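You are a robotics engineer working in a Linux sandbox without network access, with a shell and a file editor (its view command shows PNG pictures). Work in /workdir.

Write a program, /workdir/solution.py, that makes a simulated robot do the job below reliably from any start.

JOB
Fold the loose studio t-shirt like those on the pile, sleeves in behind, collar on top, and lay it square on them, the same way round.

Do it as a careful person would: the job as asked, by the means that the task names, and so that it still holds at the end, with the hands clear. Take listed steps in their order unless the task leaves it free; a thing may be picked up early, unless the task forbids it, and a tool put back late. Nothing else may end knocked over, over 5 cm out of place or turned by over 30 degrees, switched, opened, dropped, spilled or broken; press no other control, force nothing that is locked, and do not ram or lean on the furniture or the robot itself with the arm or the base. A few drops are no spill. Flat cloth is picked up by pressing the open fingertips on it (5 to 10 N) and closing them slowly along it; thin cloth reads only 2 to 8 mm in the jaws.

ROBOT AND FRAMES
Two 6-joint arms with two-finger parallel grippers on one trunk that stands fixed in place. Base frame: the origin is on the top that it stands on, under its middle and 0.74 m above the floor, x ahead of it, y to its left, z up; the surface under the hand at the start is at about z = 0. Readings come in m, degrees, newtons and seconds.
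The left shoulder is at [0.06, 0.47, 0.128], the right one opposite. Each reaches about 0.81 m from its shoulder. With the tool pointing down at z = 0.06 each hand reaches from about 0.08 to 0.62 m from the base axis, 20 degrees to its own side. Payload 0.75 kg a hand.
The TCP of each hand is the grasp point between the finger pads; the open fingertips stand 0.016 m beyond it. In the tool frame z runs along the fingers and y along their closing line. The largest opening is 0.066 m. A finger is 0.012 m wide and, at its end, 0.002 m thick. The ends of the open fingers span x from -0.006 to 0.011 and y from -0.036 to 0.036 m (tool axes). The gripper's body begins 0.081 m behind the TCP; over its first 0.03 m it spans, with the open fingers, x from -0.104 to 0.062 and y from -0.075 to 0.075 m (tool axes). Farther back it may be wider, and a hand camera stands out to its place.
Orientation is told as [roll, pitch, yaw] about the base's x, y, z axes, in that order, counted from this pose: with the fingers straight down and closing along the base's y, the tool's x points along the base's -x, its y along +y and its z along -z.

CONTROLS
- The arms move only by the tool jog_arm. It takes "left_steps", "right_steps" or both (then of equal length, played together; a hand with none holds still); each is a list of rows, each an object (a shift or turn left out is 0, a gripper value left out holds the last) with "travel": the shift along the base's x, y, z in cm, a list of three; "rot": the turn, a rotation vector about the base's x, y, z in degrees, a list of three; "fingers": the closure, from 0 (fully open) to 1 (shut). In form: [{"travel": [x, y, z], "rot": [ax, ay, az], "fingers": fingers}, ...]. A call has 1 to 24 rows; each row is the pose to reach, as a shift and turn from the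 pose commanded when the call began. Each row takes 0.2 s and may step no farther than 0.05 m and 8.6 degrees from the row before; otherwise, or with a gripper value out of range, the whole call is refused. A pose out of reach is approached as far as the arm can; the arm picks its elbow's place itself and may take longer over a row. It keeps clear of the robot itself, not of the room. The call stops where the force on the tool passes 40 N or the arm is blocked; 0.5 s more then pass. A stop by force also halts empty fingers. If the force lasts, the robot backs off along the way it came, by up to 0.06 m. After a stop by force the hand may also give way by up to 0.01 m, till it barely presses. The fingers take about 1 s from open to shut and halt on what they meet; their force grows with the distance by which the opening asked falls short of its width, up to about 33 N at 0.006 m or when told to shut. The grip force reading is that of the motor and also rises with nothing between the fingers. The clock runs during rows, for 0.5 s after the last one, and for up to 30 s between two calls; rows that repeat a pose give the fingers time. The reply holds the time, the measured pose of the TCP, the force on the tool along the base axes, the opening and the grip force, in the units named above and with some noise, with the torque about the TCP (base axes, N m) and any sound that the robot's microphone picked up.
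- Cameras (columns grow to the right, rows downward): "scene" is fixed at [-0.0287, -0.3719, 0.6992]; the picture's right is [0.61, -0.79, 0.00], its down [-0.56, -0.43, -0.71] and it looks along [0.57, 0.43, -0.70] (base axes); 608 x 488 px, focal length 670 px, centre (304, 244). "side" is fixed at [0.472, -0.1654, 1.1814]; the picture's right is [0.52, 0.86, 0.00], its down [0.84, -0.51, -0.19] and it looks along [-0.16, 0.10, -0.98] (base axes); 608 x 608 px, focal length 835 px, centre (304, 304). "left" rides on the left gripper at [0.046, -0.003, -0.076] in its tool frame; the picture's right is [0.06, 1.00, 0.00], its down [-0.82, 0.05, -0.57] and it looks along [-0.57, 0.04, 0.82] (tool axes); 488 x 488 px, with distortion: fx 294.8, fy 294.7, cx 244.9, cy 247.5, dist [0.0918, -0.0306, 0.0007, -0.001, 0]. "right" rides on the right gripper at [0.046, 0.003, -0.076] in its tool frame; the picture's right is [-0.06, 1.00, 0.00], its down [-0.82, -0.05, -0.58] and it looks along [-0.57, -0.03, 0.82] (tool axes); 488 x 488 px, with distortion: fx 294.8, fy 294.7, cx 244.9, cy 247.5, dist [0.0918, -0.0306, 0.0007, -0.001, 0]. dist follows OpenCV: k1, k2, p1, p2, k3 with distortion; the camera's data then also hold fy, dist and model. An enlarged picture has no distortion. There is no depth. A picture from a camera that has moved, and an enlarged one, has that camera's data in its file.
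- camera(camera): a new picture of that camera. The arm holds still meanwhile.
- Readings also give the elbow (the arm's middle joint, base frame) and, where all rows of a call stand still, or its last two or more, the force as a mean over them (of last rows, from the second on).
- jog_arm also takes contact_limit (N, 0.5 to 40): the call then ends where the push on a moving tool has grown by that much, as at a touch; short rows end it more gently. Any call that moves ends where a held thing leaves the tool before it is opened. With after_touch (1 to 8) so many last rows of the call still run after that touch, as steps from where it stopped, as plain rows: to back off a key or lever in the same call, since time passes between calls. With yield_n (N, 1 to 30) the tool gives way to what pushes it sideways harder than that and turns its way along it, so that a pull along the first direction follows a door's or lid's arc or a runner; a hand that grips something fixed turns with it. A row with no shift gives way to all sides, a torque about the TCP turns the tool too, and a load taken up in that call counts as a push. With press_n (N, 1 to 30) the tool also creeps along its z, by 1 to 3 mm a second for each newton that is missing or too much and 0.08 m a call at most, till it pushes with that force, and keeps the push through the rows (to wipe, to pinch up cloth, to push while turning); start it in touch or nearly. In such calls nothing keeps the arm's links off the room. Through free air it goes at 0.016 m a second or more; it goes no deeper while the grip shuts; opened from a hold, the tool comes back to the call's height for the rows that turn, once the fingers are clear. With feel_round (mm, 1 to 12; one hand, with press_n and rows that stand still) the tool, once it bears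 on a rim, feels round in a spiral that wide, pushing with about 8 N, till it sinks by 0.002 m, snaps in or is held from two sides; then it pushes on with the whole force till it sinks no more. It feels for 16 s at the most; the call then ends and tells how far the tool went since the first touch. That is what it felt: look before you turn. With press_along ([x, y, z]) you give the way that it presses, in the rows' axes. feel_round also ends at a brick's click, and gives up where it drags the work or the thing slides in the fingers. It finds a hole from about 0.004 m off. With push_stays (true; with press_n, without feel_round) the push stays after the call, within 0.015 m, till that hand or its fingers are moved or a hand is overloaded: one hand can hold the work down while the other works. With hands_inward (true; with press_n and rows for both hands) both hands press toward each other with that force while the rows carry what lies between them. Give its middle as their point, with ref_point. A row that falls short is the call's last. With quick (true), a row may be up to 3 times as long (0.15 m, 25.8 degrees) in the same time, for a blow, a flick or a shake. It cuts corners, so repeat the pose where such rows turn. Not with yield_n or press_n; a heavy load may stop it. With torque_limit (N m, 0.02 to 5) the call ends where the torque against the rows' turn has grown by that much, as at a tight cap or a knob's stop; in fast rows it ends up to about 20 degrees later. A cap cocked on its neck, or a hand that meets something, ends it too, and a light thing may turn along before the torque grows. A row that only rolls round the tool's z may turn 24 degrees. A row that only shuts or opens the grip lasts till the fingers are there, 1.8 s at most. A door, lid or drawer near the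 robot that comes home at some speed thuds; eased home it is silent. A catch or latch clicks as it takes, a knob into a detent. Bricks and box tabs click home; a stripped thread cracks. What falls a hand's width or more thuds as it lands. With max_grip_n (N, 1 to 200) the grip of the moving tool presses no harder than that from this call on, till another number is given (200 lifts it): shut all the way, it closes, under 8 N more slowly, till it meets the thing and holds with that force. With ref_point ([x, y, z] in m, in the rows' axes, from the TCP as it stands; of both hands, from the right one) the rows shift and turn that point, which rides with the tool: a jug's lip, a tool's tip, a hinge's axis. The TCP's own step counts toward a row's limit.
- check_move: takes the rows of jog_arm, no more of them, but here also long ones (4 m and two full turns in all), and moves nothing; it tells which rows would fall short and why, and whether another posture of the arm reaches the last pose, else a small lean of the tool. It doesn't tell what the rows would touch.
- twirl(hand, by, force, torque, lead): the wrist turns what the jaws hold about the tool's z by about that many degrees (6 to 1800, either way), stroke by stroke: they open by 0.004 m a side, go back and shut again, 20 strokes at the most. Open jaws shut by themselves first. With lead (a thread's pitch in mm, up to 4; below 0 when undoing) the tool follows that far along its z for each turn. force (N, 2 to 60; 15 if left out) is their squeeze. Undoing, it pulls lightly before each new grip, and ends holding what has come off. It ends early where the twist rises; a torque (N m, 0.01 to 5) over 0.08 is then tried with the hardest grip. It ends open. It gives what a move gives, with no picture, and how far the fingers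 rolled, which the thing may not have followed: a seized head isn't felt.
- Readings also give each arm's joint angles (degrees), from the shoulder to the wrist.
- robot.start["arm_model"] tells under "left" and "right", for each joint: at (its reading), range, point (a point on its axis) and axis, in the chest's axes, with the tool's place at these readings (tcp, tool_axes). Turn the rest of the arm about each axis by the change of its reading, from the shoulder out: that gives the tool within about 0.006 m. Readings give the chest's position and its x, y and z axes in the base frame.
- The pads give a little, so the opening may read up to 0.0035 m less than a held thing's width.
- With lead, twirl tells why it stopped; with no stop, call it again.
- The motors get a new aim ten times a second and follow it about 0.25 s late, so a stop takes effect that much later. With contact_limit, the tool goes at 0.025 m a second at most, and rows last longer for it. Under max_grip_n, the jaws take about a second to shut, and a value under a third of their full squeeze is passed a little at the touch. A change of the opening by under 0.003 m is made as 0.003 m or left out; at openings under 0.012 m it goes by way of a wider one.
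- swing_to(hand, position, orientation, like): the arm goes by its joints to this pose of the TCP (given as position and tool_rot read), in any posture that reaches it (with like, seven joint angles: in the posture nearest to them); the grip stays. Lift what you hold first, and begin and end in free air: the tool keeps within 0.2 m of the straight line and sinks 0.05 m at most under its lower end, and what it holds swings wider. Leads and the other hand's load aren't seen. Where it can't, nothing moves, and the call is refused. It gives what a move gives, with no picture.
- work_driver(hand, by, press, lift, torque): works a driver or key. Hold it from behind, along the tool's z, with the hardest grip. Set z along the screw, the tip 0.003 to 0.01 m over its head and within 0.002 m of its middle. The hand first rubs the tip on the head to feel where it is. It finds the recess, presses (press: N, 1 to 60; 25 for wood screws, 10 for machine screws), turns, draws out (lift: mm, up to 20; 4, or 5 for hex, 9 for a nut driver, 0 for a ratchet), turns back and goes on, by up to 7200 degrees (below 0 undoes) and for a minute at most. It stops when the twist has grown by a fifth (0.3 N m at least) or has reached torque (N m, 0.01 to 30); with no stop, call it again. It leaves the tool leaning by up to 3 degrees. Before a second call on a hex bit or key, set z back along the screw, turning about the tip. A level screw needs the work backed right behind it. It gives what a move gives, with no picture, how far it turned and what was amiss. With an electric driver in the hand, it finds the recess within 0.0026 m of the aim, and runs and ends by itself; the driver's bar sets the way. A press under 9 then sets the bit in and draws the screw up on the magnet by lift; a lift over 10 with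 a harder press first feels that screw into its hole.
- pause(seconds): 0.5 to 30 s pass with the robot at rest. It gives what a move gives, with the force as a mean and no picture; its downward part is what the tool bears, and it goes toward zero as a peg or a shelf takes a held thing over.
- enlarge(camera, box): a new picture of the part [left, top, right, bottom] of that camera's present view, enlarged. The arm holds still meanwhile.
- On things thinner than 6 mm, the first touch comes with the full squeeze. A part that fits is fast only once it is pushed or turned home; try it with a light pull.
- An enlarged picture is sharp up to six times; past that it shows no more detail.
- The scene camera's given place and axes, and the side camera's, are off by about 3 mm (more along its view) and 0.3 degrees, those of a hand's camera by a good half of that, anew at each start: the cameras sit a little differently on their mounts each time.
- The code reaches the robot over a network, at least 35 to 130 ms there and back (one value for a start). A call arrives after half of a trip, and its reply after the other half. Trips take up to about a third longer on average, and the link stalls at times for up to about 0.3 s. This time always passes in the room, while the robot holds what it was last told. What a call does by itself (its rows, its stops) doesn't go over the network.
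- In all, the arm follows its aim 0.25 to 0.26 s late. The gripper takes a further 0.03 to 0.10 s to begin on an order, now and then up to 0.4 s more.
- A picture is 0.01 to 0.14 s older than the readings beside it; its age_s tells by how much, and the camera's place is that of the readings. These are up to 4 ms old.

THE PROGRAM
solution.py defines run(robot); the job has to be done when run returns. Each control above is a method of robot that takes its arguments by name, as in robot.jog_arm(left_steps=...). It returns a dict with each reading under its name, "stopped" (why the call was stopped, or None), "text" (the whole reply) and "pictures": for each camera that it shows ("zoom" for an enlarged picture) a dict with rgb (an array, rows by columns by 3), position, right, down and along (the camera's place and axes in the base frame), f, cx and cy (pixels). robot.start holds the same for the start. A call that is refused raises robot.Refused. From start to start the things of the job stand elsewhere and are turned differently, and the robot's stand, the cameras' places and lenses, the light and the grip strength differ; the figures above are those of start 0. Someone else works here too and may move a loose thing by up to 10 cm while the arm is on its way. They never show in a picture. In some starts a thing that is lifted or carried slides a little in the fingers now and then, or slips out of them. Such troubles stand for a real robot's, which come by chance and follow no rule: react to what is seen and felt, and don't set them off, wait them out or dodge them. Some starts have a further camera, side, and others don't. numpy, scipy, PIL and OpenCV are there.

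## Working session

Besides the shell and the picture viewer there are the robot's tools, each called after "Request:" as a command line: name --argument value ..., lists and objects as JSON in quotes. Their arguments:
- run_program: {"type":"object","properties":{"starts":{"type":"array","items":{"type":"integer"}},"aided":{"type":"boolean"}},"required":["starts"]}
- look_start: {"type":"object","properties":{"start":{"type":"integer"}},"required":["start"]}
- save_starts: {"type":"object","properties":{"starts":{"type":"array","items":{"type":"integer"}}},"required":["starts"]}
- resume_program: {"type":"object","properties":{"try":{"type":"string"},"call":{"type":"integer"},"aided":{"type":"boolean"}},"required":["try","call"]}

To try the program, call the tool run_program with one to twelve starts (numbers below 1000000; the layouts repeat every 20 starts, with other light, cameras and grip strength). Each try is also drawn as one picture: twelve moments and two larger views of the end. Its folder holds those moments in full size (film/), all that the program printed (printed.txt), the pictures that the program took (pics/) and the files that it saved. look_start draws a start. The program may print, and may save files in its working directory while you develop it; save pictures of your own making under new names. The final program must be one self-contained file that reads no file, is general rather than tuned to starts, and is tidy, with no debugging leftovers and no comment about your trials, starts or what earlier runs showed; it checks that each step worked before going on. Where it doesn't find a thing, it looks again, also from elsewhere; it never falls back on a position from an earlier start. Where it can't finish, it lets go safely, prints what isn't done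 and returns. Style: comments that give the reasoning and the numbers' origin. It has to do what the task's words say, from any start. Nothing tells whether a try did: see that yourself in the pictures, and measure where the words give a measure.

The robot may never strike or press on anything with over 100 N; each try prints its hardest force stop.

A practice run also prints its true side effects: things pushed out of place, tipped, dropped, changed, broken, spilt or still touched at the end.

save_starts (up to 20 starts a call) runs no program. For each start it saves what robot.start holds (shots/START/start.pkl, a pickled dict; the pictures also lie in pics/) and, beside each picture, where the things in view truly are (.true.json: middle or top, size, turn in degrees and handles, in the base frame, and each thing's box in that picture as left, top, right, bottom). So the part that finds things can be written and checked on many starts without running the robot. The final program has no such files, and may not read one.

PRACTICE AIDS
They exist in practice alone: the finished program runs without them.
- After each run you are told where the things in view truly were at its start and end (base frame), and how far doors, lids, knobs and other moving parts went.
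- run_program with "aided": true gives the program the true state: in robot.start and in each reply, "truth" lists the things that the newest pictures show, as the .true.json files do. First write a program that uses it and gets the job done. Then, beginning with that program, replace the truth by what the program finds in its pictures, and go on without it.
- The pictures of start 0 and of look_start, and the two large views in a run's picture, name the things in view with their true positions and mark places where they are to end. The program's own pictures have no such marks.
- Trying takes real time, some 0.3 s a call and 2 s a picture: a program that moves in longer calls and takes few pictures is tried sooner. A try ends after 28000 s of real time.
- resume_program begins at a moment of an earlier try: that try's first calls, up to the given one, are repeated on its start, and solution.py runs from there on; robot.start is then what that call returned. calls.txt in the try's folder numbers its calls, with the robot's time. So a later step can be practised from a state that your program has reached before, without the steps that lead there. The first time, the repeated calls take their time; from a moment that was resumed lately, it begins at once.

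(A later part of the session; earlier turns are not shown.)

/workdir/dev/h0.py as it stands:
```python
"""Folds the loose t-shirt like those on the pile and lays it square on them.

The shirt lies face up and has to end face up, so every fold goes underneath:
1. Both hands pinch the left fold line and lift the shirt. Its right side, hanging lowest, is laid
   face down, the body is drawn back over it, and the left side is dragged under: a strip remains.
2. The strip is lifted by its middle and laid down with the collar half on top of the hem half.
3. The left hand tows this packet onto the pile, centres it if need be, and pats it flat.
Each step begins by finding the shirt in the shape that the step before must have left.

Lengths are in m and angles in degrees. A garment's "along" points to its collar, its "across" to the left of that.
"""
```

View /workdir/view/m.png

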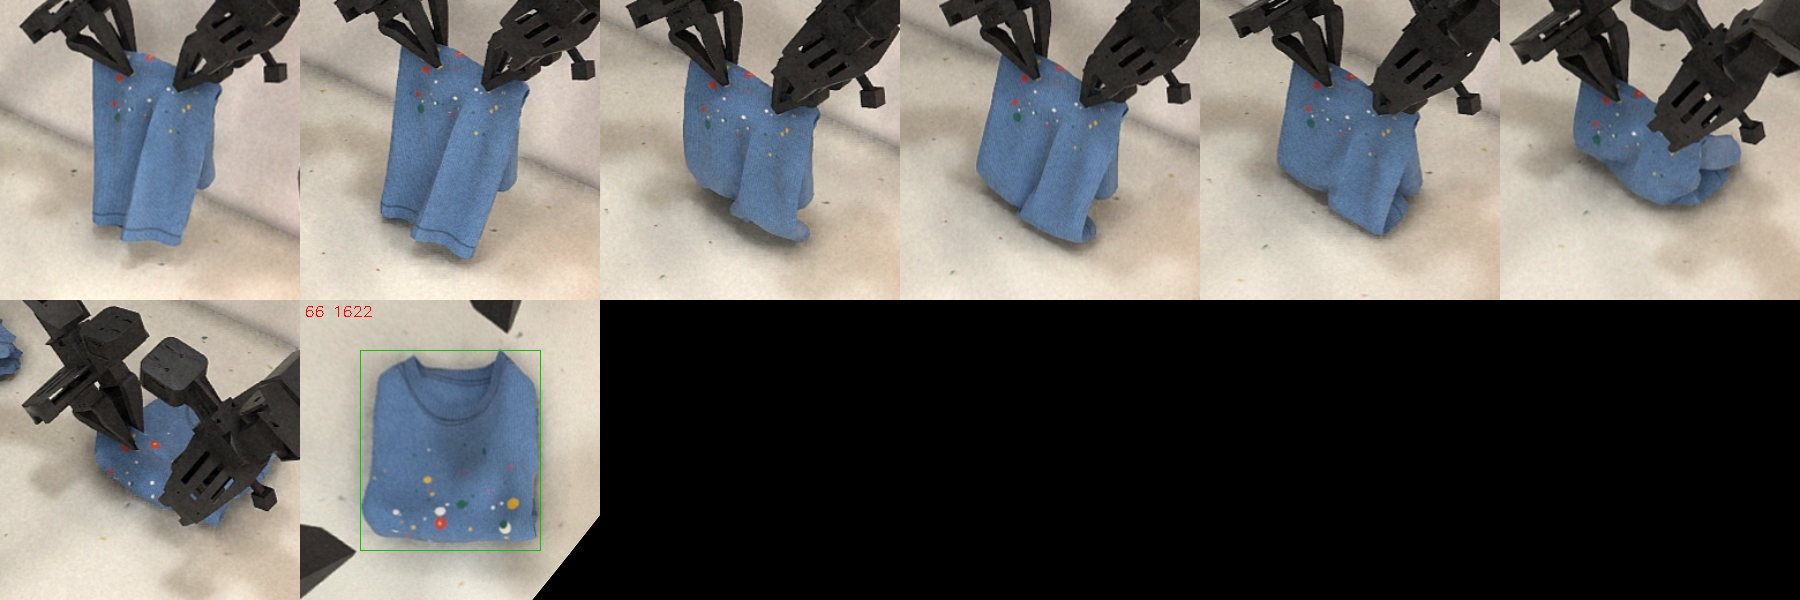

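```bash
cd /workdir/dev; ls; cat mk.sh; cat rs.py; wc -l h0.py m2.py p2.py j6.py j7.py; cp final_059.py ../solution.py
```

```text
_mp.py
a1.py
ab.py
cf.py
cmp.py
common.py
dbg.py
dbg1.py
e1.py
e10.py
e11.py
e12.py
e13.py
e14.py
e2.py
e3.py
e4.py
e5.py
e6.py
e7.py
e8.py
e9.py
ends.txt
es.py
fake.py
fake2.py
fe.py
final_030.py
final_059.py
fit.py
fit2.py
fs.py
gl.py
grid.py
h0.py
h1.py
h2.py
h3.py
hc.py
hf.py
hf2.py
hm.py
hr.py
hs.py
j1.py
j1_022.py
j1_024.py
j1_025.py
j1_026.py
j1_028.py
j1_030.py
j2.py
j3.py
j4.py
j5.py
j6.py
j7.py
jp.py
le.py
lib0.py
lib1.py
lib2.py
lib3.py
lib4.py
lib5.py
m0.py
m1.py
m1_025.py
m1_028.py
m2.py
mk.sh
mont.py
off.py
ov.py
p0.py
p1.py
p1_025.py
p1_028.py
p2.py
pe.py
pf.py
pf2.py
pics.py
pk.py
pk2.py
pn.py
pv.py
rg.py
rr.py
rs.py
seq.py
sf.py
sh.py
sk.py
sq.py
st.py
t1.py
t2.py
t3.py
t4.py
t5.py
t6.py
t7.py
t8.py
tk.py
top.py
tops.py
tr59.txt
tw.py
uv.py
v1.py
x0.py
x1.py
x2.py
x3.py
x5.py
#!/bin/bash
cd /workdir/dev; cat "$@" > /workdir/solution.py; python3 -m py_compile /workdir/solution.py && echo built; date
# rs.py RUN START 'dict(...)' : build a solution that goes on from the strip of that try
import sys,re,pickle,subprocess
from common import *
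run,st,var=sys.argv[1:4]; d=f'/workdir/runs/{run}_start{st}'
D=pickle.load(open(d+'/dump.pkl','rb')); e=[x for x in D if x['tag']=='strip'][0]
L=open(d+'/log.txt').read().split('\n'); m=re.match(r'pile \((-?\d+) (-?\d+)\) (-?[\d.]+)',[l for l in L if l.startswith('pile')][0]); x,y,h=map(float,m.groups())
s0=load(int(st)%20)[0]; base={k:s0[k] for k in ('arm_model','chest position')}
calls=[l.split() for l in open(d+'/calls.txt') if l[0].isdigit()]
n=[int(c[0]) for c in calls if c[-1]=='jog_arm' and abs(float(c[1])-e['clock'])<0.15][0]
open('x5.py','w').write(f'''

X.update({var})
def run(robot):
    import traceback
    class R:
        start = {{**{base!r}, **robot.start, 'pictures': dict.fromkeys({list(e['error'])!r})}}
        def __getattr__(self, k): return getattr(robot, k)
    try:
        log('K', {st}, X)
        j = Job(R()); j.eyes.error = {{k: np.array(v) for k, v in { {k:v.tolist() for k,v in e['error'].items()} !r}.items()}}
        j.hands.bias = {{h: j.eyes.error[h][6:] for h in HANDS}}
        j.pile = Piece(PILE, [{x/1000}, {y/1000}, {h}, *PILE.size]); j.fold = Piece(STRIP, [*STRIP_PLACE[:2], 0, *STRIP.size])
        for a in range(3):
            try: j.fold_in_half(a); break
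            except Again: j.put_back()
        j.find_fold(0.4)
    except Exception: print('CRASH', traceback.format_exc()[-400:])
''')
subprocess.run('./mk.sh h0.py m2.py p2.py j7.py dbg1.py x5.py >/dev/null',shell=True); print('call',n)
   11 h0.py
  302 m2.py
  242 p2.py
  377 j6.py
  387 j7.py
 1319 total
```

```bash
cd /workdir/dev; cat j6.py
```

```text
# ----------------------------------------------------------------- the job

ANY_HEADING = range(-180, 180, 10)
ATTEMPTS = 4

# The folds are laid where both arms reach the whole length of the shirt, well short of the pile.
STRIP_PLACE = np.array([0.335, -0.075, 0.0])
PACKET_PLACE = np.array([0.335, -0.05, 0.0])
# An idle hand waits out of the other one's way and view.
PARK = {'left': (np.array([0.32, 0.24, 0.22]), tool(-45)), 'right': (np.array([0.3, -0.33, 0.22]), tool(40))}
# Looks at these places cover the part of the top on which the left hand can lay something down.
LEFT_ZONES = [np.array([x, y, 0.0]) for x, y in ((0.28, 0.24), (0.42, 0.24), (0.2, 0.2), (0.35, 0.4))]

# Where the hands pinch the flat shirt, as (along, across): by the hem and by the shoulder, just inside the left
# edge of a strip as wide as the pile. Jaws opened to PIN_GAP gather a pleat thick enough to carry the shirt.
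PINS = {'left': (-0.1835, 0.075), 'right': (0.1585, 0.069)}
PIN_GAP = 0.042
# The pins' way down from their highest point, as (across, up) from the strip's middle. In the first OUTWARD rows
# they go to the right, so that the hanging right side lands face down up to its fold line. In the others they come
# back on an arc about that line, which lays the body over it and drags the left side, hanging from the pins, under.
# The shoulder's arc is the higher one, since its sleeve has to trail instead of crumpling.
SWING = {
    'left': [(0.06, 0.297), (-0.034, 0.219), (-0.103, 0.164), (-0.147, 0.128), (-0.115, 0.122),
             (-0.069, 0.084), (-0.033, 0.047), (0.006, 0.032), (0.042, 0.026), (0.073, 0.016)],
    'right': [(0.06, 0.297), (-0.034, 0.218), (-0.096, 0.169), (-0.135, 0.139), (-0.104, 0.135),
              (-0.065, 0.114), (-0.03, 0.097), (0.003, 0.069), (0.032, 0.04), (0.057, 0.016)]}
OUTWARD = 4

INSET = 0.029      # wide open jaws this far inside an edge have one fingertip just beyond it: they take all layers
GATHER = 0.018     # closing there draws the rest of the packet this far toward the hand
PILE_HALF = np.array([0.0995, 0.09])       # half the flat shirt's length folded once; half the pile's width
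TOLERANCE = 0.025                          # of the edges of a neat stack


def edge_at(piece, outline, ahead, side):
    """How far to the left (side 1) or right (-1) of its middle the edge of piece runs, so far ahead."""
    near = (np.abs(outline[:, 0] - ahead) < 0.025) & (np.abs(outline[:, 1] - side * piece.width / 2) < 0.03)
    return np.median(outline[near, 1]) if near.any() else side * piece.width / 2


def shifted(way, shift):
    return {h: (tip + shift, rot) for h, (tip, rot) in way.items()}


class Job:
    def __init__(self, robot):
        self.hands = Hands(robot)
        self.eyes = Eyes(robot, self.hands)
        self.pile = None
        self.fold = None        # the partly folded shirt, as last seen or laid
        self.span = None        # the widest measure of the folded shirt
        self.taken = {}         # where the hands that are at the cloth took it

    # ---- looking

    def watch(self, hand, target, distance):
        """A view of target from that hand, the other one being parked."""
        way = {**PARK, hand: self.hands.arm[hand].lookout(target, distance)}
        self.hands.move(way, step=0.045, gap=OPEN)
        return self.eyes.look(hand)

    def find_shirt(self):
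        """The flat shirt. The fixed cameras place it; until the pile is known its outline also sets them all right."""
        eyes = self.eyes
        for attempt in range(ATTEMPTS):
            left = self.watch('left', STRIP_PLACE + [0.04 * attempt, 0, 0], 0.48)
            fixed = eyes.look(*eyes.fixed)
            known = [self.pile] if self.pile else []
            shirt = eyes.find(FLAT, fixed, ANY_HEADING, known) or eyes.find(FLAT, left, ANY_HEADING, known)
            if shirt is None:
                continue
            right = self.watch('right', shirt.centre, 0.5)
            views = left + right + fixed + eyes.look('left')
            if not known:
                for view in left + right:
                    eyes.aim(view, shirt)
            shirt, = eyes.fit(views, [shirt], known, cameras=() if known else list(eyes.spread))
            piles = [p for p in [eyes.search(PILE, views, ANY_HEADING, [shirt])] if p]
            if min(eyes.agreement(v, shirt, piles) for v in (left, right, views)) > 0.7:
                return shirt
        raise Trouble('no shirt was found lying flat')

    def find_pile(self, shirt):
        """Look down on the pile; the print lies at the end away from the collar."""
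        eyes = self.eyes
        targets = ([self.pile.centre] if self.pile else []) + LEFT_ZONES
        for _ in range(2 * len(LEFT_ZONES)):
            if not targets:
                break
            target = targets.pop(0)
            views = self.watch('left', target + PILE_TOP * UP, 0.38)
            pile = eyes.find(PILE, views, ANY_HEADING, [shirt])
            if pile is None:
                continue
            dots = eyes.printed(views, pile)
            if np.linalg.norm(pile.centre - target) > 0.04:
                targets.insert(0, pile.centre)
            elif dots is not None:
                # The bright dots lie mostly to one side: 25 degrees off the shirt's length.
                quarters = np.round(wrap(heading_of(-dots) - 25 - pile.heading) / 90)
                pile = Piece(PILE, [*pile.centre[:2], wrap(pile.heading + 90 * quarters), *PILE.size])
                self.pile, = eyes.fit(views, [pile], [shirt])
                if eyes.agreement(views, self.pile, [shirt]) > 0.75:
                    return
        raise Trouble('the pile was not found')

    def find_fold(self, distance):
        """The partly folded shirt and its outline. Finding it in its new shape shows that the fold worked."""
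        eyes, laid = self.eyes, self.fold
        for _ in range(ATTEMPTS):
            target = self.fold.centre
            # The errors of several views largely cancel in the fit; the outline is taken from the steepest.
            views = self.watch('left', target, distance) + eyes.look(*eyes.fixed)
            steep = self.watch('right', target, distance)
            piece = eyes.find(laid.shape, views + steep, laid.heading + np.arange(-40, 41, 10), [self.pile])
            if piece is None:
                continue
            self.fold = piece
            if np.linalg.norm(piece.centre - target) < 0.05 and eyes.agreement(steep, piece, [self.pile]) > 0.5:
                return piece, eyes.outline(steep, piece, [self.pile])
        raise Trouble('the shirt was not found in the shape that the last fold should have left')

    def stack_outline(self):
        """The outline of the pile with the shirt on it, from the pile's middle."""
        stack = Piece(STACK, self.pile.values)
        for distance in (0.43, 0.36, 0.5):
            views = self.watch('left', stack.at(0, 0, PILE_TOP), distance)
            outline = self.eyes.outline(views, stack, rim=0.15)
            if len(outline) > 30:
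                return outline
        raise Trouble('the pile was lost from sight')

    # ---- taking and letting go

    def take(self, grips, gap, least, pieces=()):
        """Pinch the cloth at grips and lift it a little, unless one of the pieces has been moved meanwhile.

        A pinch thinner than least has missed layers. Gives where the fingertips took the cloth.
        """
        hands = self.hands
        hands.move(shifted(grips, 0.075 * UP), step=0.04, gap=gap)
        views = self.eyes.look(*self.eyes.fixed) if pieces else []
        for piece in pieces:
            others = [p for p in (*pieces, self.pile) if p is not piece]
            if self.eyes.agreement(views, piece, others, unseen=1) < 0.45:
                hands.move(shifted(grips, 0.16 * UP))
                raise Again('something was moved')
        self.taken = grips
        if hands.pinch(grips, gap) < least:
            raise Again('the pinch was too thin')
        touched = {h: hands.tip(h)[0] for h in grips}
        self.taken = {h: (np.r_[touched[h][:2], tip[2]], rot) for h, (tip, rot) in grips.items()}
        hands.holding = set(grips)
        hands.move(shifted(self.taken, 0.04 * UP))
        if min(hands.width(h) for h in grips) < 0.7 * least:
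            raise Again('layers slipped out of the pinch')
        return touched

    def let_go(self, gap, *ways):
        """Open the hands that are at the cloth and take them away through ways."""
        self.hands.holding = set()
        self.hands.fingers(self.taken, gap)
        self.taken = {}
        for way in ways:
            self.hands.move(way, step=0.04, free=way is ways[-1])

    def put_back(self):
        """Break off: lay down what is still held where it was taken, and lift the hands clear."""
        hands, taken = self.hands, self.taken
        if taken:
            lifted, hands.holding = hands.holding, set()
            if lifted and any(hands.width(h) > EMPTY for h in taken):
                hands.move(shifted(taken, 0.04 * UP), shifted(taken, 0.008 * UP), free=False)
            self.let_go(0.05, shifted({h: hands.tip(h) for h in taken}, 0.12 * UP))

    # ---- the steps

    def bring_nearer(self, shirt):
        """Draw the flat shirt toward the left arm till that hand can pinch upright. Gives whether it was drawn.

        A slanted pinch at the hem leaves its corner sticking out of the folds.
        """
        hands = self.hands
        # Drawn by the sleeve and the hem on the side that leads, the shirt stays flat.
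        tips = {'left': shirt.at(0.095, 0.185, 0.002), 'right': shirt.at(-0.175, 0.12, 0.002)}
        toward = axes(heading_of(hands.arm['left'].shoulder - tips['right']))[0]
        cuff = np.array([shirt.at(0.1, 0.238), shirt.at(0.018, 0.187)])
        draw, pin = 0, shirt.at(*PINS['left'], 0.002)
        for farther in (0.04, 0.055, 0.07):
            heading, lean = hands.arm['left'].grip(pin + draw * toward, shirt.heading)
            upright = heading == shirt.heading and lean <= 0
            if upright or self.pile.distance(cuff + farther * toward).min() < 0.02:
                break
            draw = farther
        if not draw:
            return False
        grips = {h: (tip, tool(*hands.arm[h].grip(tip, shirt.heading))) for h, tip in tips.items()}
        hands.move(shifted(grips, 0.18 * UP), step=0.045)
        self.take(grips, 0.036, 0.0015, [shirt])
        end = shifted(self.taken, (draw - 0.01) * toward)       # the pinch and the lift make up the rest
        hands.move(shifted(end, 0.04 * UP), shifted(end, 0.006 * UP), free=False)
        self.let_go(0.04, shifted(end, 0.12 * UP))
        hands.move({'right': PARK['right']}, step=0.045)
        return True

    def fold_sides(self, attempt):
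        """Fold both sides with their sleeves in behind, leaving a strip at STRIP_PLACE with its collar ahead."""
        hands = self.hands
        shirt = self.find_shirt()
        self.find_pile(shirt)
        if self.bring_nearer(shirt):
            shirt = self.find_shirt()
        slants = {h: hands.arm[h].grip(shirt.at(*PINS[h], 0.002), shirt.heading) for h in HANDS}
        # Jaws that close at a slant are set farther in, so that both fingertips stay on the cloth.
        inward = {h: SIDE[h] * PIN_GAP / 4 * abs(np.sin(np.radians(slants[h][0] - shirt.heading))) for h in HANDS}
        grips = {h: (shirt.at(*PINS[h], 0.002) + inward[h] * shirt.along, tool(*slants[h])) for h in HANDS}
        # The right hand comes in from its own side, clear of the left one.
        hands.move({h: (p + 0.18 * UP - 0.04 * (h == 'right') * shirt.across, r) for h, (p, r) in grips.items()},
                   step=0.045)
        taken = self.take(grips, PIN_GAP + 0.004 * attempt, 0.0024, [shirt])
        # The hands keep the fold line between them just taut.
        pins = {h: shirt.local(taken[h])[0] + inward[h] - SIDE[h] * 0.002 for h in HANDS}
        # Pressed on the flat shirt a hand reads 0.005 m high. Half of any difference is an error of its height,
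        # which would shift the fold line; the other half is the joints' give.
        raised = {h: np.clip((taken[h][2] - 0.005) / 2, -0.004, 0.004) for h in HANDS}

        def held(places, share=1.0):
            """The hands with their pins at places (across, up), that share of the way from the shirt to the strip."""
            centre = shirt.centre + share * (STRIP_PLACE - shirt.centre)
            along, across = axes((1 - share) * shirt.heading)
            way = {}
            for h, (side, z) in zip(HANDS, places):
                heading, lean = slants[h][0] - share * shirt.heading, slants[h][1]
                rot = tool(heading, lean)
                if h == 'left':     # leaned toward its own shoulder, it reaches the far end of the swing
                    rot = turn(-18 * share * along) @ tool(heading, lean * (1 - share))
                way[h] = (centre + pins[h] * along + side * across + (z + raised[h]) * UP, rot)
            return way
        # From 0.35 m up the right sleeve, 0.31 m from the pins, hangs free.
        hands.move(*[held([(PINS[h][1] + share * (0.095 - PINS[h][1]), z) for h in HANDS], share)
                     for share, z in ((0.3, 0.142), (0.6, 0.222), (0.85, 0.292), (1, 0.35))], step=0.04)
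        hands.fingers(HANDS, None, None, None)      # the cloth stops swaying
        swing = [held(places) for places in zip(*SWING.values())]
        # Each halt lets the hands learn their miss, which changes as the joints reverse.
        for leg in (swing[:2], swing[2:OUTWARD], swing[OUTWARD:-1]):
            hands.move(*leg)
        hands.move(swing[-1], free=False)
        # Leaving outward draws the pleats open.
        self.let_go(0.03, held([(0.088, 0.047), (0.08, 0.047)]), held([(0.1, 0.112), (0.085, 0.112)]))
        self.fold = Piece(STRIP, [*STRIP_PLACE[:2], 0, *STRIP.size])

    def fold_in_half(self, attempt):
        """Fold the strip's hem half under its collar half, leaving a packet at PACKET_PLACE."""
        hands = self.hands
        strip, outline = self.find_fold(0.48)
        # Each attempt takes the edges at a slightly different place. All layers there read 0.005 m or more.
        shift, inset, least = [(0, 0.021, 0.005), (-0.008, 0.026, 0.0044), (0.008, 0.018, 0.003),
                               (0, 0.024, 0.003)][attempt]
        # The collar half is made a little the longer one, so that it covers the hem.
        ahead = shift - 0.004
        # The right flap is the wider and the lowest layer; it is caught more surely farther from the edge.
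        insets = {'left': inset, 'right': inset + 0.009}
        # The jaws close along the strip; leaning outward keeps the two hands' bodies apart.
        grips = {h: (strip.at(ahead, edge_at(strip, outline, ahead, SIDE[h]) - SIDE[h] * insets[h], 0.006),
                     tool(strip.heading - 90 * SIDE[h], 33)) for h in HANDS}
        hands.move({h: (strip.at(ahead, SIDE[h] * 0.19, 0.16), grips[h][1]) for h in HANDS}, step=0.045)
        taken = self.take(grips, 0.06, least, [strip])
        middle = (taken['left'] + taken['right']) / 2 * [1, 1, 0]
        reach = np.linalg.norm((taken['left'] - taken['right'])[:2]) / 2
        # Turned like the pile as far as both arms can, but never to the right, which would swing the right flap open.
        heading = np.clip(self.pile.heading, 0, 20)

        def held(ahead, z, roll=0, share=1.0, out=0.003):
            """The hands with the fold so far ahead of the packet's middle and so high, pulling outward by out."""
            yaw = share * (heading - strip.heading)
            along, across = axes(strip.heading + yaw)
            centre = middle + share * (PACKET_PLACE - middle) + ahead * along + z * UP
            return {h: (centre + SIDE[h] * (reach + out) * across, turn(-roll * across) @ turn(yaw * UP) @ grips[h][1])
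                    for h in HANDS}
        # Forward at a low slope first, so that the hem half closes on the sleeves before they can droop, and up
        # till both halves just hang free. Then back and down on an arc, so that the two ends land together and
        # the cloth is laid out taut from them.
        hands.move(held(0.07, 0.085, share=0.3), held(0.16, 0.125, share=0.6), held(0.23, 0.17), held(0.2, 0.215))
        hands.move(held(0.175, 0.185), held(0.1, 0.155, 4), held(0.02, 0.11, 9), held(-0.06, 0.042, 12),
                   step=0.049, free=False)
        # The fingers leave backward, which draws the pleat out into a plain fold.
        self.let_go(0.03, held(-0.11, 0.047, 12), held(-0.11, 0.087, 12, out=0.017), held(-0.11, 0.152, 12, out=0.1))
        self.fold = Piece(PACKET, [*PACKET_PLACE[:2], heading, *PACKET.size])

    def lay_on_pile(self, attempt):
        """Tow the packet by its left edge up onto the pile, which is beyond the right hand's reach."""
        hands = self.hands
        packet, outline = self.find_fold(0.4)
        self.span = np.ptp(outline[:, 1])
        self.find_pile(packet)
        pile = self.pile
        # A towed packet swings in behind the hand, so the pinch lies on the line of the tow through its middle.
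        slant = 0.7 * np.clip(wrap(heading_of(pile.centre - packet.centre) - heading_of(pile.across)), -20, 45)
        ahead = 0.002 - (packet.width / 2 - INSET) * np.tan(np.radians(slant))
        aside = edge_at(packet, outline, ahead, 1) - INSET
        # The slight lean puts the outer fingertip on the top while the inner one is on the packet.
        tip, rot = packet.at(ahead, aside, 0.006), turn(-5 * packet.along) @ tool(packet.heading)
        hands.move({'left': (tip + 0.18 * UP, rot)}, step=0.045)
        self.take({'left': (tip, rot)}, OPEN, 0.005 - 0.0007 * attempt, [packet, pile])
        # The heavier collar end lags by some 2.5 degrees and 0.004 m.
        onward = axes(pile.heading + slant + 2.5)[1]
        end = pile.at(ahead + 0.004, aside - GATHER)

        def held(short, z):
            return {'left': (end - short * onward + z * UP, turn((pile.heading - packet.heading) * UP) @ rot)}
        try:
            # High enough to ride over the pile's edge, low enough for the packet to keep its shape.
            hands.move(held(0.2, 0.075), held(0.13, 0.098), held(0.07, 0.11), held(0.03, 0.11), held(0.005, 0.085),
                       held(0, 0.06), step=0.04, free=False)
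        except Again:
            # A packet that slipped out well over the pile is left to the centring.
            if pile.distance(hands.tip('left')[0][None])[0] > -0.04:
                raise
        self.let_go(0.05, held(-0.02, 0.07), held(-0.02, 0.12))

    def centre_on_pile(self, attempt):
        """If the packet overhangs one side of the pile by nearly the tolerance, draw it over by its other edge."""
        hands, pile = self.hands, self.pile
        outline = self.stack_outline()
        ahead, farthest = outline[np.abs(outline[:, 1]).argmax()]
        side = -np.sign(farthest)
        # The other edge shows against the top only where it overhangs too; else it follows from the packet's width.
        other = (side * outline[:, 1]).max()
        other = other if other > PILE_HALF[1] + 0.007 else self.span - abs(farthest)
        shift = (abs(farthest) - other) / 2
        if abs(farthest) < PILE_HALF[1] + 0.8 * TOLERANCE or shift < 0.012:
            return
        tip = pile.at(np.clip(ahead / 2, -0.03, 0.03), side * (other - 0.008 - INSET), PILE_TOP + 0.006)
        grip = {'left': (tip, turn(-5 * side * pile.along) @ tool(*hands.arm['left'].grip(tip, pile.heading)))}
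        hands.move(shifted(grip, 0.14 * UP), step=0.045)
        self.take(grip, OPEN, 0.003)
        end = shifted(grip, side * (shift - 0.03) * pile.across)        # the pinch and the lift make up the rest
        hands.move(shifted(end, (0.03 + 0.4 * shift) * UP), shifted(end, 0.013 * UP), free=False)
        end = shifted(end, side * 0.02 * pile.across)
        self.let_go(0.05, shifted(end, 0.023 * UP), shifted(end, 0.08 * UP))

    def smooth(self, attempt):
        """Pat the shirt down to the thickness of those under it with the open fingertips."""
        pile = self.pile
        rot = tool(*self.hands.arm['left'].grip(pile.at(0, 0, PILE_TOP), pile.heading))
        spots = [(0.04, 0.04), (-0.01, 0.04), (-0.06, 0.04), (-0.06, -0.04), (-0.01, -0.04), (0.04, -0.04)]
        ways = [{'left': (pile.at(*spot, PILE_TOP + z), rot)} for spot in spots for z in (0.06, 0.012, 0.012, 0.06)]
        self.hands.move(shifted(ways[0], 0.04 * UP), step=0.045, gap=0.05)
        self.hands.move(*ways, step=0.025)

    def do(self):
        for step in (self.fold_sides, self.fold_in_half, self.lay_on_pile, self.centre_on_pile, self.smooth):
            for attempt in range(ATTEMPTS):
                try:
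                    step(attempt)
                    break
                except Again as reason:
                    if attempt == ATTEMPTS - 1:
                        raise
                    print('Trying again:', reason)
                    self.put_back()
        beyond = (np.abs(self.stack_outline()).max(0) - PILE_HALF).max()
        if beyond > TOLERANCE:
            raise Trouble(f'the stack stands out by {100 * beyond:.1f} cm from where the pile lay')


def run(robot):
    job = Job(robot)
    try:
        job.do()
    except (Trouble, robot.Refused) as trouble:
        print('Not done:', trouble)
        try:
            job.put_back()
        except (Trouble, robot.Refused):
            job.hands.fingers(HANDS, OPEN)
```

```bash
cd /workdir/dev; diff j6.py j7.py; cat h0.py m2.py
```

```text
256a257
>         strip = Piece(STRIP, strip.values + [0, 0, X.get('skew', 0), 0, 0])
258c259
<         shift, inset, least = [(0, 0.021, 0.005), (-0.008, 0.026, 0.0044), (0.008, 0.018, 0.003),
---
>         shift, inset, least = [(0, 0.021, 0.0045), (-0.008, 0.026, 0.0044), (0.008, 0.018, 0.003),
260,266c261,263
<         # The collar half is made a little the longer one, so that it covers the hem.
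<         ahead = shift - 0.004
<         # The right flap is the wider and the lowest layer; it is caught more surely farther from the edge.
<         insets = {'left': inset, 'right': inset + 0.009}
<         # The jaws close along the strip; leaning outward keeps the two hands' bodies apart.
<         grips = {h: (strip.at(ahead, edge_at(strip, outline, ahead, SIDE[h]) - SIDE[h] * insets[h], 0.006),
<                      tool(strip.heading - 90 * SIDE[h], 33)) for h in HANDS}
---
>         ahead = shift + X.get('a', 0.02)
>         aside = {'left': X.get('yl', 0.025), 'right': X.get('yr', -0.035)}
>         grips = {h: (strip.at(ahead, aside[h], 0.006), tool(strip.heading - 90 * SIDE[h], X.get('lean', 36))) for h in HANDS}
268c265
<         taken = self.take(grips, 0.06, least, [strip])
---
>         taken = self.take(grips, X.get('gap', OPEN), least, [strip])
271,272c268,269
<         # Turned like the pile as far as both arms can, but never to the right, which would swing the right flap open.
<         heading = np.clip(self.pile.heading, 0, 20)
---
>         heading = X.get('heading', np.clip(self.pile.heading, 0, 20))
>         place = PACKET_PLACE + [0, X.get('y', 0), 0]
274,275c271
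<         def held(ahead, z, roll=0, share=1.0, out=0.003):
<             """The hands with the fold so far ahead of the packet's middle and so high, pulling outward by out."""
---
>         def held(ahead, z, roll=0, share=1.0, out=0, side=0, tilt=0):
278,279c274,275
<             centre = middle + share * (PACKET_PLACE - middle) + ahead * along + z * UP
<             return {h: (centre + SIDE[h] * (reach + out) * across, turn(-roll * across) @ turn(yaw * UP) @ grips[h][1])
---
>             centre = middle + share * (place - middle) + ahead * along + z * UP + side * across
>             return {h: (centre + SIDE[h] * (reach + out + X.get('out', 0.005)) * across + SIDE[h] * tilt * UP, turn(-roll * across) @ turn(yaw * UP) @ grips[h][1])
281,286c277,285
<         # Forward at a low slope first, so that the hem half closes on the sleeves before they can droop, and up
<         # till both halves just hang free. Then back and down on an arc, so that the two ends land together and
<         # the cloth is laid out taut from them.
<         hands.move(held(0.07, 0.085, share=0.3), held(0.16, 0.125, share=0.6), held(0.23, 0.17), held(0.2, 0.215))
<         hands.move(held(0.175, 0.185), held(0.1, 0.155, 4), held(0.02, 0.11, 9), held(-0.06, 0.042, 12),
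<                    step=0.049, free=False)
---
>         up = [held(*p) for p in X.get('up', [(0.07, 0.085, 0, 0.3), (0.16, 0.125, 0, 0.6), (0.21, 0.175), (0.18, 0.22)])]
>         D = X.get('down', [(0.14, 0.195), (0.07, 0.172), (0.105, 0.157), (0.07, 0.135, 4), (0.02, 0.095, 9), (-0.015, 0.042, 12)])
>         down = [held(*p) for p in D]
>         if X.get('peek'):
>             hands.move(*up); peek(self, 'top')
>             for w in down: hands.move(w, free=w is not down[-1]); peek(self, 'way')
>         else:
>             hands.move(*up); peek(self, 'top')
>             hands.move(*down, step=X.get('step', 0.03), free=False)
288,289c287,289
<         self.let_go(0.03, held(-0.11, 0.047, 12), held(-0.11, 0.087, 12, out=0.017), held(-0.11, 0.152, 12, out=0.1))
<         self.fold = Piece(PACKET, [*PACKET_PLACE[:2], heading, *PACKET.size])
---
>         back, roll = D[-1][0] - X.get('back', 0.06), D[-1][2]
>         self.let_go(0.03, held(back, 0.047, roll), held(back, 0.087, roll, out=0.017), held(back, 0.152, roll, out=0.12))
>         self.fold = Piece(PACKET, [*place[:2], heading, *PACKET.size])
377a378,387
> 
> 
> X = {}
> def peek(job, tag):
>     r = job.hands.robot.camera(camera='scene'); job.eyes.view('scene', r)
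>     T = [t for t in r['truth'] if 'own_corners' in t]
>     if T:
>         l, g = job.hands.tip('left')[0], job.hands.tip('right')[0]; o = (l + g) / 2 * [1, 1, 0]; F = np.array([*axes(heading_of(l - g) - 90), UP])
>         c = (np.array(T[0]['own_corners'] + [T[0]['neck']]) - o) @ F.T
>         log('PEEK', tag, 'z', mm(l[2]), 'neck', mm(c[4]), 'Rtip', mm(c[2]), 'Ltip', mm(c[3]), 'hemL', mm(c[0]), 'hemR', mm(c[1]))
"""Folds the loose t-shirt like those on the pile and lays it square on them.

The shirt lies face up and has to end face up, so every fold goes underneath:
1. Both hands pinch the left fold line and lift the shirt. Its right side, hanging lowest, is laid
   face down, the body is drawn back over it, and the left side is dragged under: a strip remains.
2. The strip is lifted by its middle and laid down with the collar half on top of the hem half.
3. The left hand tows this packet onto the pile, centres it if need be, and pats it flat.
Each step begins by finding the shirt in the shape that the step before must have left.

Lengths are in m and angles in degrees. A garment's "along" points to its collar, its "across" to the left of that.
"""
import cv2
import numpy as np
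from scipy import ndimage, optimize
from scipy.spatial.transform import Rotation

HANDS = ('left', 'right')
SIDE = {'left': 1, 'right': -1}
UP = np.array([0.0, 0.0, 1.0])


class Trouble(Exception):
    """A step went wrong; the text says how."""


class Again(Trouble):
    """A step went wrong in a way that another attempt may mend."""


# ---------------------------------------------------------------- geometry


def unit(a):
    return a / np.linalg.norm(a)


def axes(heading):
    """Level unit vectors along a heading (degrees from base x) and to its left."""
    c, s = np.cos(np.radians(heading)), np.sin(np.radians(heading))
    return np.array([c, s, 0.0]), np.array([-s, c, 0.0])


def heading_of(a):
    return np.degrees(np.arctan2(a[1], a[0]))


def wrap(angle):
    return (angle + 180) % 360 - 180


def turn(vector):
    """Rotation matrix of a rotation vector in degrees."""
    return cv2.Rodrigues(np.radians(np.asarray(vector, float)))[0]


def turn_between(a, b):
    """Rotation vector (degrees, base axes) that takes orientation a to b."""
    return Rotation.from_matrix(b @ a.T).as_rotvec(degrees=True)


FINGERS_DOWN = np.diag([-1.0, 1.0, -1.0])


def tool(heading, lean=0.0):
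    """Tool that closes across the heading, its fingers leaning along it."""
    return turn(-lean * axes(heading)[1]) @ turn(heading * UP) @ FINGERS_DOWN


def between(start, goal, step):
    """Even steps from start to goal ({hand: (position, rot)}), none over step (m) or a row's turn."""
    spins = {h: turn_between(start[h][1], goal[h][1]) for h in goal}
    count = max(max(np.linalg.norm(goal[h][0] - start[h][0]) / step, np.linalg.norm(spins[h]) / 8.3) for h in goal)
    count = max(1, int(np.ceil(count)))
    for k in np.arange(1, count + 1) / count:
        yield {h: (start[h][0] + k * (goal[h][0] - start[h][0]), turn(k * spins[h]) @ start[h][1]) for h in goal}


# -------------------------------------------------------------------- arms

TIP = 0.016        # fingertips beyond the TCP
OPEN = 0.066       # widest opening
EMPTY = 0.0012     # jaws that read less hold no cloth


class Arm:
    """Kinematics of one arm, and where its soft joints come to rest."""

    # Measured on this type of arm: a joint trails its command by so many degrees in the direction of
    # travel (friction), and sags by so many degrees for each metre of the levers named in trail().
    FRICTION = np.array([0.14, 1.07, 0.32, 0.2, 0.1, 0.0])
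    SAG = (-5.2, 6.6, -1.2, 4.3)

    def __init__(self, model, chest):
        self.joints = [j for j, a in enumerate(model['axis']) if np.any(a)]
        self.zero = np.array(model['at'])[self.joints]
        self.axis = [unit(np.array(model['axis'][j])) for j in self.joints]
        self.point = np.array(model['point'])[self.joints] + chest
        self.tcp = np.array(model['tcp']) + chest
        self.axes = np.array(model['tool_axes']).T
        self.shoulder, elbow, wrist = self.point[[1, 2, 4]]
        self.upper, self.fore, self.hand = (
            np.linalg.norm(d) for d in (elbow - self.shoulder, wrist - elbow, self.tcp - wrist))

    def chain(self, q):
        """TCP, tool axes and the joints' points and axes at joint angles q."""
        rot, shift, points, dirs = np.eye(3), np.zeros(3), [], []
        for axis, point, angle in zip(self.axis, self.point, q - self.zero):
            points.append(rot @ point + shift)
            dirs.append(rot @ axis)
            step = turn(axis * angle)
            shift, rot = rot @ (point - step @ point) + shift, rot @ step
        return rot @ self.tcp + shift, rot @ self.axes, np.array(points), np.array(dirs)

    def misread(self, q, bias):
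        """(spin, shift) that take places on the hand as read to the true ones, the joints being off by bias."""
        read, true = self.chain(q), self.chain(q + bias)
        spin = true[1] @ read[1].T
        return spin, true[0] - spin @ read[0]

    def follow(self, q, tcp, rot):
        """Joint angles for a pose near that of q (damped Newton steps)."""
        for _ in range(3):
            p, r, points, dirs = self.chain(q)
            jac = np.hstack([np.cross(dirs, p - points), dirs]).T
            miss = np.r_[tcp - p, np.radians(turn_between(r, rot))]
            q = q + np.degrees(np.linalg.solve(jac.T @ jac + 1e-4 * np.eye(6), jac.T @ miss))
        return q

    def trail(self, q, drift):
        """Command minus resting place of the TCP; drift is each joint's last direction (-1 to 1)."""
        p, _, points, dirs = self.chain(q)

        def lever(joint, load):
            return np.cross(load - points[joint], UP) @ dirs[joint]
        angles = self.FRICTION * drift
        angles[1] += self.SAG[0] * lever(1, points[2]) + self.SAG[1] * lever(1, points[4])
        angles[2] += self.SAG[2] * lever(2, points[4])
        angles[4] += self.SAG[3] * lever(4, p)
        return np.radians(angles) @ np.cross(dirs, p - points)

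    def slack(self, tip, rot):
        """How far (about m) a fingertip pose lies inside the comfortable reach; below 0 it is outside."""
        wrist = tip - (TIP + self.hand) * rot[:, 2] - self.shoulder
        dist, out = np.linalg.norm(wrist), np.hypot(*wrist[:2])
        spare = self.upper + self.fore - 0.026 - dist      # keep the elbow off its stretched pose
        if spare < -0.02 or dist < 0.1:
            return min(spare, dist - 0.2)
        rise = np.arctan2(wrist[2], out) + np.arccos(
            (self.upper ** 2 + dist ** 2 - self.fore ** 2) / (2 * self.upper * dist))
        elbow = self.upper * np.r_[np.cos(rise) * wrist[:2] / out, np.sin(rise)]
        bend = np.degrees(np.arccos(np.clip(unit(wrist - elbow) @ rot[:, 2], -1, 1)))
        # The wrist bends to 126 degrees and the upper arm sinks to about 10 above level. It must not
        # lean back past upright either: a wall may stand right behind the shoulder.
        return min(spare, (115 - bend) * 0.003, (np.degrees(rise) - 13) * 0.005, (92 - np.degrees(rise)) * 0.004)

    def eased(self, tip, rot):
        """rot, leaned from or toward the shoulder as little as the reach needs."""
        across = axes(heading_of(tip - self.shoulder))[1]
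        tries = []
        for lean in sorted(range(-40, 71, 2), key=abs):
            tries.append(turn(-lean * across) @ rot)
            if self.slack(tip, tries[-1]) >= 0:
                return tries[-1]
        return max(tries, key=lambda r: self.slack(tip, r))

    def grip(self, tip, heading):
        """(heading, lean) of a tool in reach of tip whose fingertips both meet the top, near (heading, 0)."""
        def cost(choice):
            rot = tool(*choice)
            slack = min(self.slack(tip + z * UP, rot) for z in (0, 0.03))
            wrist = tip - (TIP + self.hand) * rot[:, 2]
            cramped = max(0, 0.17 - np.hypot(*wrist[:2]))       # by the trunk
            sprawl = max(0, choice[1] - 32)                     # the forearm would come near the other hand
            return 2 * abs(choice[0] - heading) + abs(choice[1]) + 20 * sprawl + 1e4 * max(0, -slack) + 1e3 * cramped
        return min(((heading + s, l) for s in range(-60, 61, 5) for l in range(-12, 45, 4)), key=cost)

    def lookout(self, target, distance):
        """Fingertip pose from which the hand's camera sees target, as nearly from above as can be."""
        def pose(choice):
            heading = heading_of(target - self.shoulder) + choice[0]
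            rot = tool(heading, choice[1])
            # The part of the picture that the fingers leave free lies about 16 degrees ahead of them.
            sight = turn(-16 * axes(heading)[1]) @ rot[:, 2]
            return target - distance * sight - rot @ [0.046, 0, -0.076 - TIP], rot

        def cost(choice):
            tip, rot = pose(choice)
            trunk = min(np.hypot(*p[:2]) for p in (tip, tip + rot @ [0.06, 0, -0.12]))
            cramped = max(0, 0.005 - self.slack(tip, rot)) + max(0, 0.17 - trunk)
            return abs(choice[1] + 16) + 0.1 * abs(choice[0]) + 1e4 * cramped
        swings = np.sign(self.shoulder[1]) * np.arange(-30, 91, 15)      # toward the working heading, straight ahead
        return pose(min(((s, l) for s in swings for l in range(-25, 41, 5)), key=cost))


class Hands:
    """Moves the fingertips through given poses, making up for the joints' softness and bias."""

    def __init__(self, robot):
        self.robot, self.reading = robot, robot.start
        chest = np.array(robot.start['chest position'])
        self.arm = {h: Arm(robot.start['arm_model'][h], chest) for h in HANDS}
        self.bias = {h: np.zeros(6) for h in HANDS}        # true minus read joint angles
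        self.sent = {h: self.read(h) for h in HANDS}       # the commanded pose
        self.drift = {h: np.zeros(6) for h in HANDS}
        self.offset = {}                                   # what Arm.trail leaves unexplained
        self.holding = set()
        self.learn(HANDS)

    def read(self, hand):
        rot = Rotation.from_euler('xyz', self.reading[hand + '_tool_rot'], degrees=True).as_matrix()
        return np.array(self.reading[hand + '_position'], float), rot @ FINGERS_DOWN

    def angles(self, hand):
        return np.array(self.reading[hand + '_joint angles'], float)[self.arm[hand].joints]

    def width(self, hand):
        return self.reading[hand + '_grip_width']

    def pose(self, hand):
        """True place of the TCP, and the tool's axes as commanded."""
        spin, shift = self.arm[hand].misread(self.angles(hand), self.bias[hand])
        return spin @ self.read(hand)[0] + shift, spin @ self.sent[hand][1]

    def tip(self, hand):
        tcp, rot = self.pose(hand)
        return tcp + TIP * rot[:, 2], rot

    def learn(self, hands):
        for h in hands:
            self.offset[h] = self.sent[h][0] - self.read(h)[0] - self.arm[h].trail(self.angles(h), self.drift[h])

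    def send(self, rows, **options):
        """Run rows, each {hand: (tcp, rot, opening or None)} as read. Gives how many of them ran."""
        hands = list(rows[0])
        for first in range(0, len(rows), 24):
            part = rows[first:first + 24]
            steps = {h + '_steps': [
                {'travel': ((p - self.sent[h][0]) * 100).tolist(), 'rot': turn_between(self.sent[h][1], r).tolist(),
                 **({} if gap is None else {'fingers': float(np.clip(1 - gap / OPEN, 0, 1))})}
                for p, r, gap in (row[h] for row in part)] for h in hands}
            self.reading = self.robot.jog_arm(**steps, **options)
            if self.reading['stopped'] or 'out of reach' in self.reading['text']:
                self.sent.update({h: self.read(h) for h in hands})
                self.learn(hands)
                return first + int(np.argmin(
                    [sum(np.linalg.norm(row[h][0] - self.sent[h][0]) for h in hands) for row in part]))
            self.sent.update({h: part[-1][h][:2] for h in hands})
        return len(rows)

    def plan(self, ways, step, gap):
        """Rows through ways, and for each row the number of the way that it leads to."""
        now = {h: self.tip(h) for h in ways[0]}
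        q = {h: self.arm[h].follow(self.angles(h), *self.pose(h)) for h in now}
        last = {h: self.sent[h] for h in now}
        rows, leads_to = [], []
        for number, way in enumerate(ways):
            goal = {h: (tip, self.arm[h].eased(tip, rot)) for h, (tip, rot) in way.items()}
            for poses in between(now, goal, step):
                aim = {}
                for h, (tip, rot) in poses.items():
                    arm = self.arm[h]
                    r = arm.eased(tip, rot)
                    p = tip - TIP * r[:, 2]
                    before, q[h] = q[h], arm.follow(q[h], p, r)
                    self.drift[h] = np.clip(self.drift[h] + (q[h] - before) / 0.3, -1, 1)
                    spin, shift = arm.misread(q[h] - self.bias[h], self.bias[h])
                    aim[h] = (spin.T @ (p - shift) + arm.trail(q[h], self.drift[h]) + self.offset[h], spin.T @ r)
                for row in between(last, aim, 0.049):
                    rows.append({h: (*row[h], gap) for h in row})
                    leads_to.append(number)
                last = aim
            now = goal
        return rows, leads_to

    def move(self, *ways, step=0.03, gap=None, free=True):
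        """Go through ways, each {hand: (fingertip, rot)}, in rows of about step (m).

        free says that the hands end in free air, so that their miss can be learned from.
        """
        gently = {}
        for _ in range(3):
            rows, leads_to = self.plan(ways, step, gap)
            ran = self.send(rows, **gently)
            for h in self.holding:
                if self.width(h) < EMPTY:
                    raise Again(f'the cloth slipped from the {h} hand')
            if ran == len(rows):
                if free:
                    self.learn(ways[0])
                return
            if self.reading['stopped'] and 'left the tool' not in self.reading['stopped']:
                if gently:
                    raise Trouble('a hand met something')
                # The force is reckoned from the motors and may leap in free air, so feel the way on once, slowly.
                gently = dict(contact_limit=30)
            ways = ways[leads_to[ran]:]
            if len(ways) == 1 and all(np.linalg.norm(self.tip(h)[0] - p) < 0.012 for h, (p, _) in ways[0].items()):
                return
        raise Trouble('a pose is out of reach')

    def fingers(self, hands, *gaps, **options):
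        self.send([{h: (*self.sent[h], gap) for h in hands} for gap in gaps], **options)

    def pinch(self, grips, gap):
        """From above grips, press the open fingertips on the cloth and close them along it."""
        self.move({h: (p + 0.04 * UP, r) for h, (p, r) in grips.items()}, step=0.04, gap=gap)
        self.move({h: (p + 0.012 * UP, r) for h, (p, r) in grips.items()}, free=False)
        press = dict(press_n=8, press_along=[0, 0, -1])
        self.fingers(grips, *[gap] * 5, **press)
        self.fingers(grips, *np.arange(gap - 0.006, 0.012, -0.006), 0, **press)
        self.fingers(grips, 0)
        self.learn(grips)
        return min(self.width(h) for h in grips)
```

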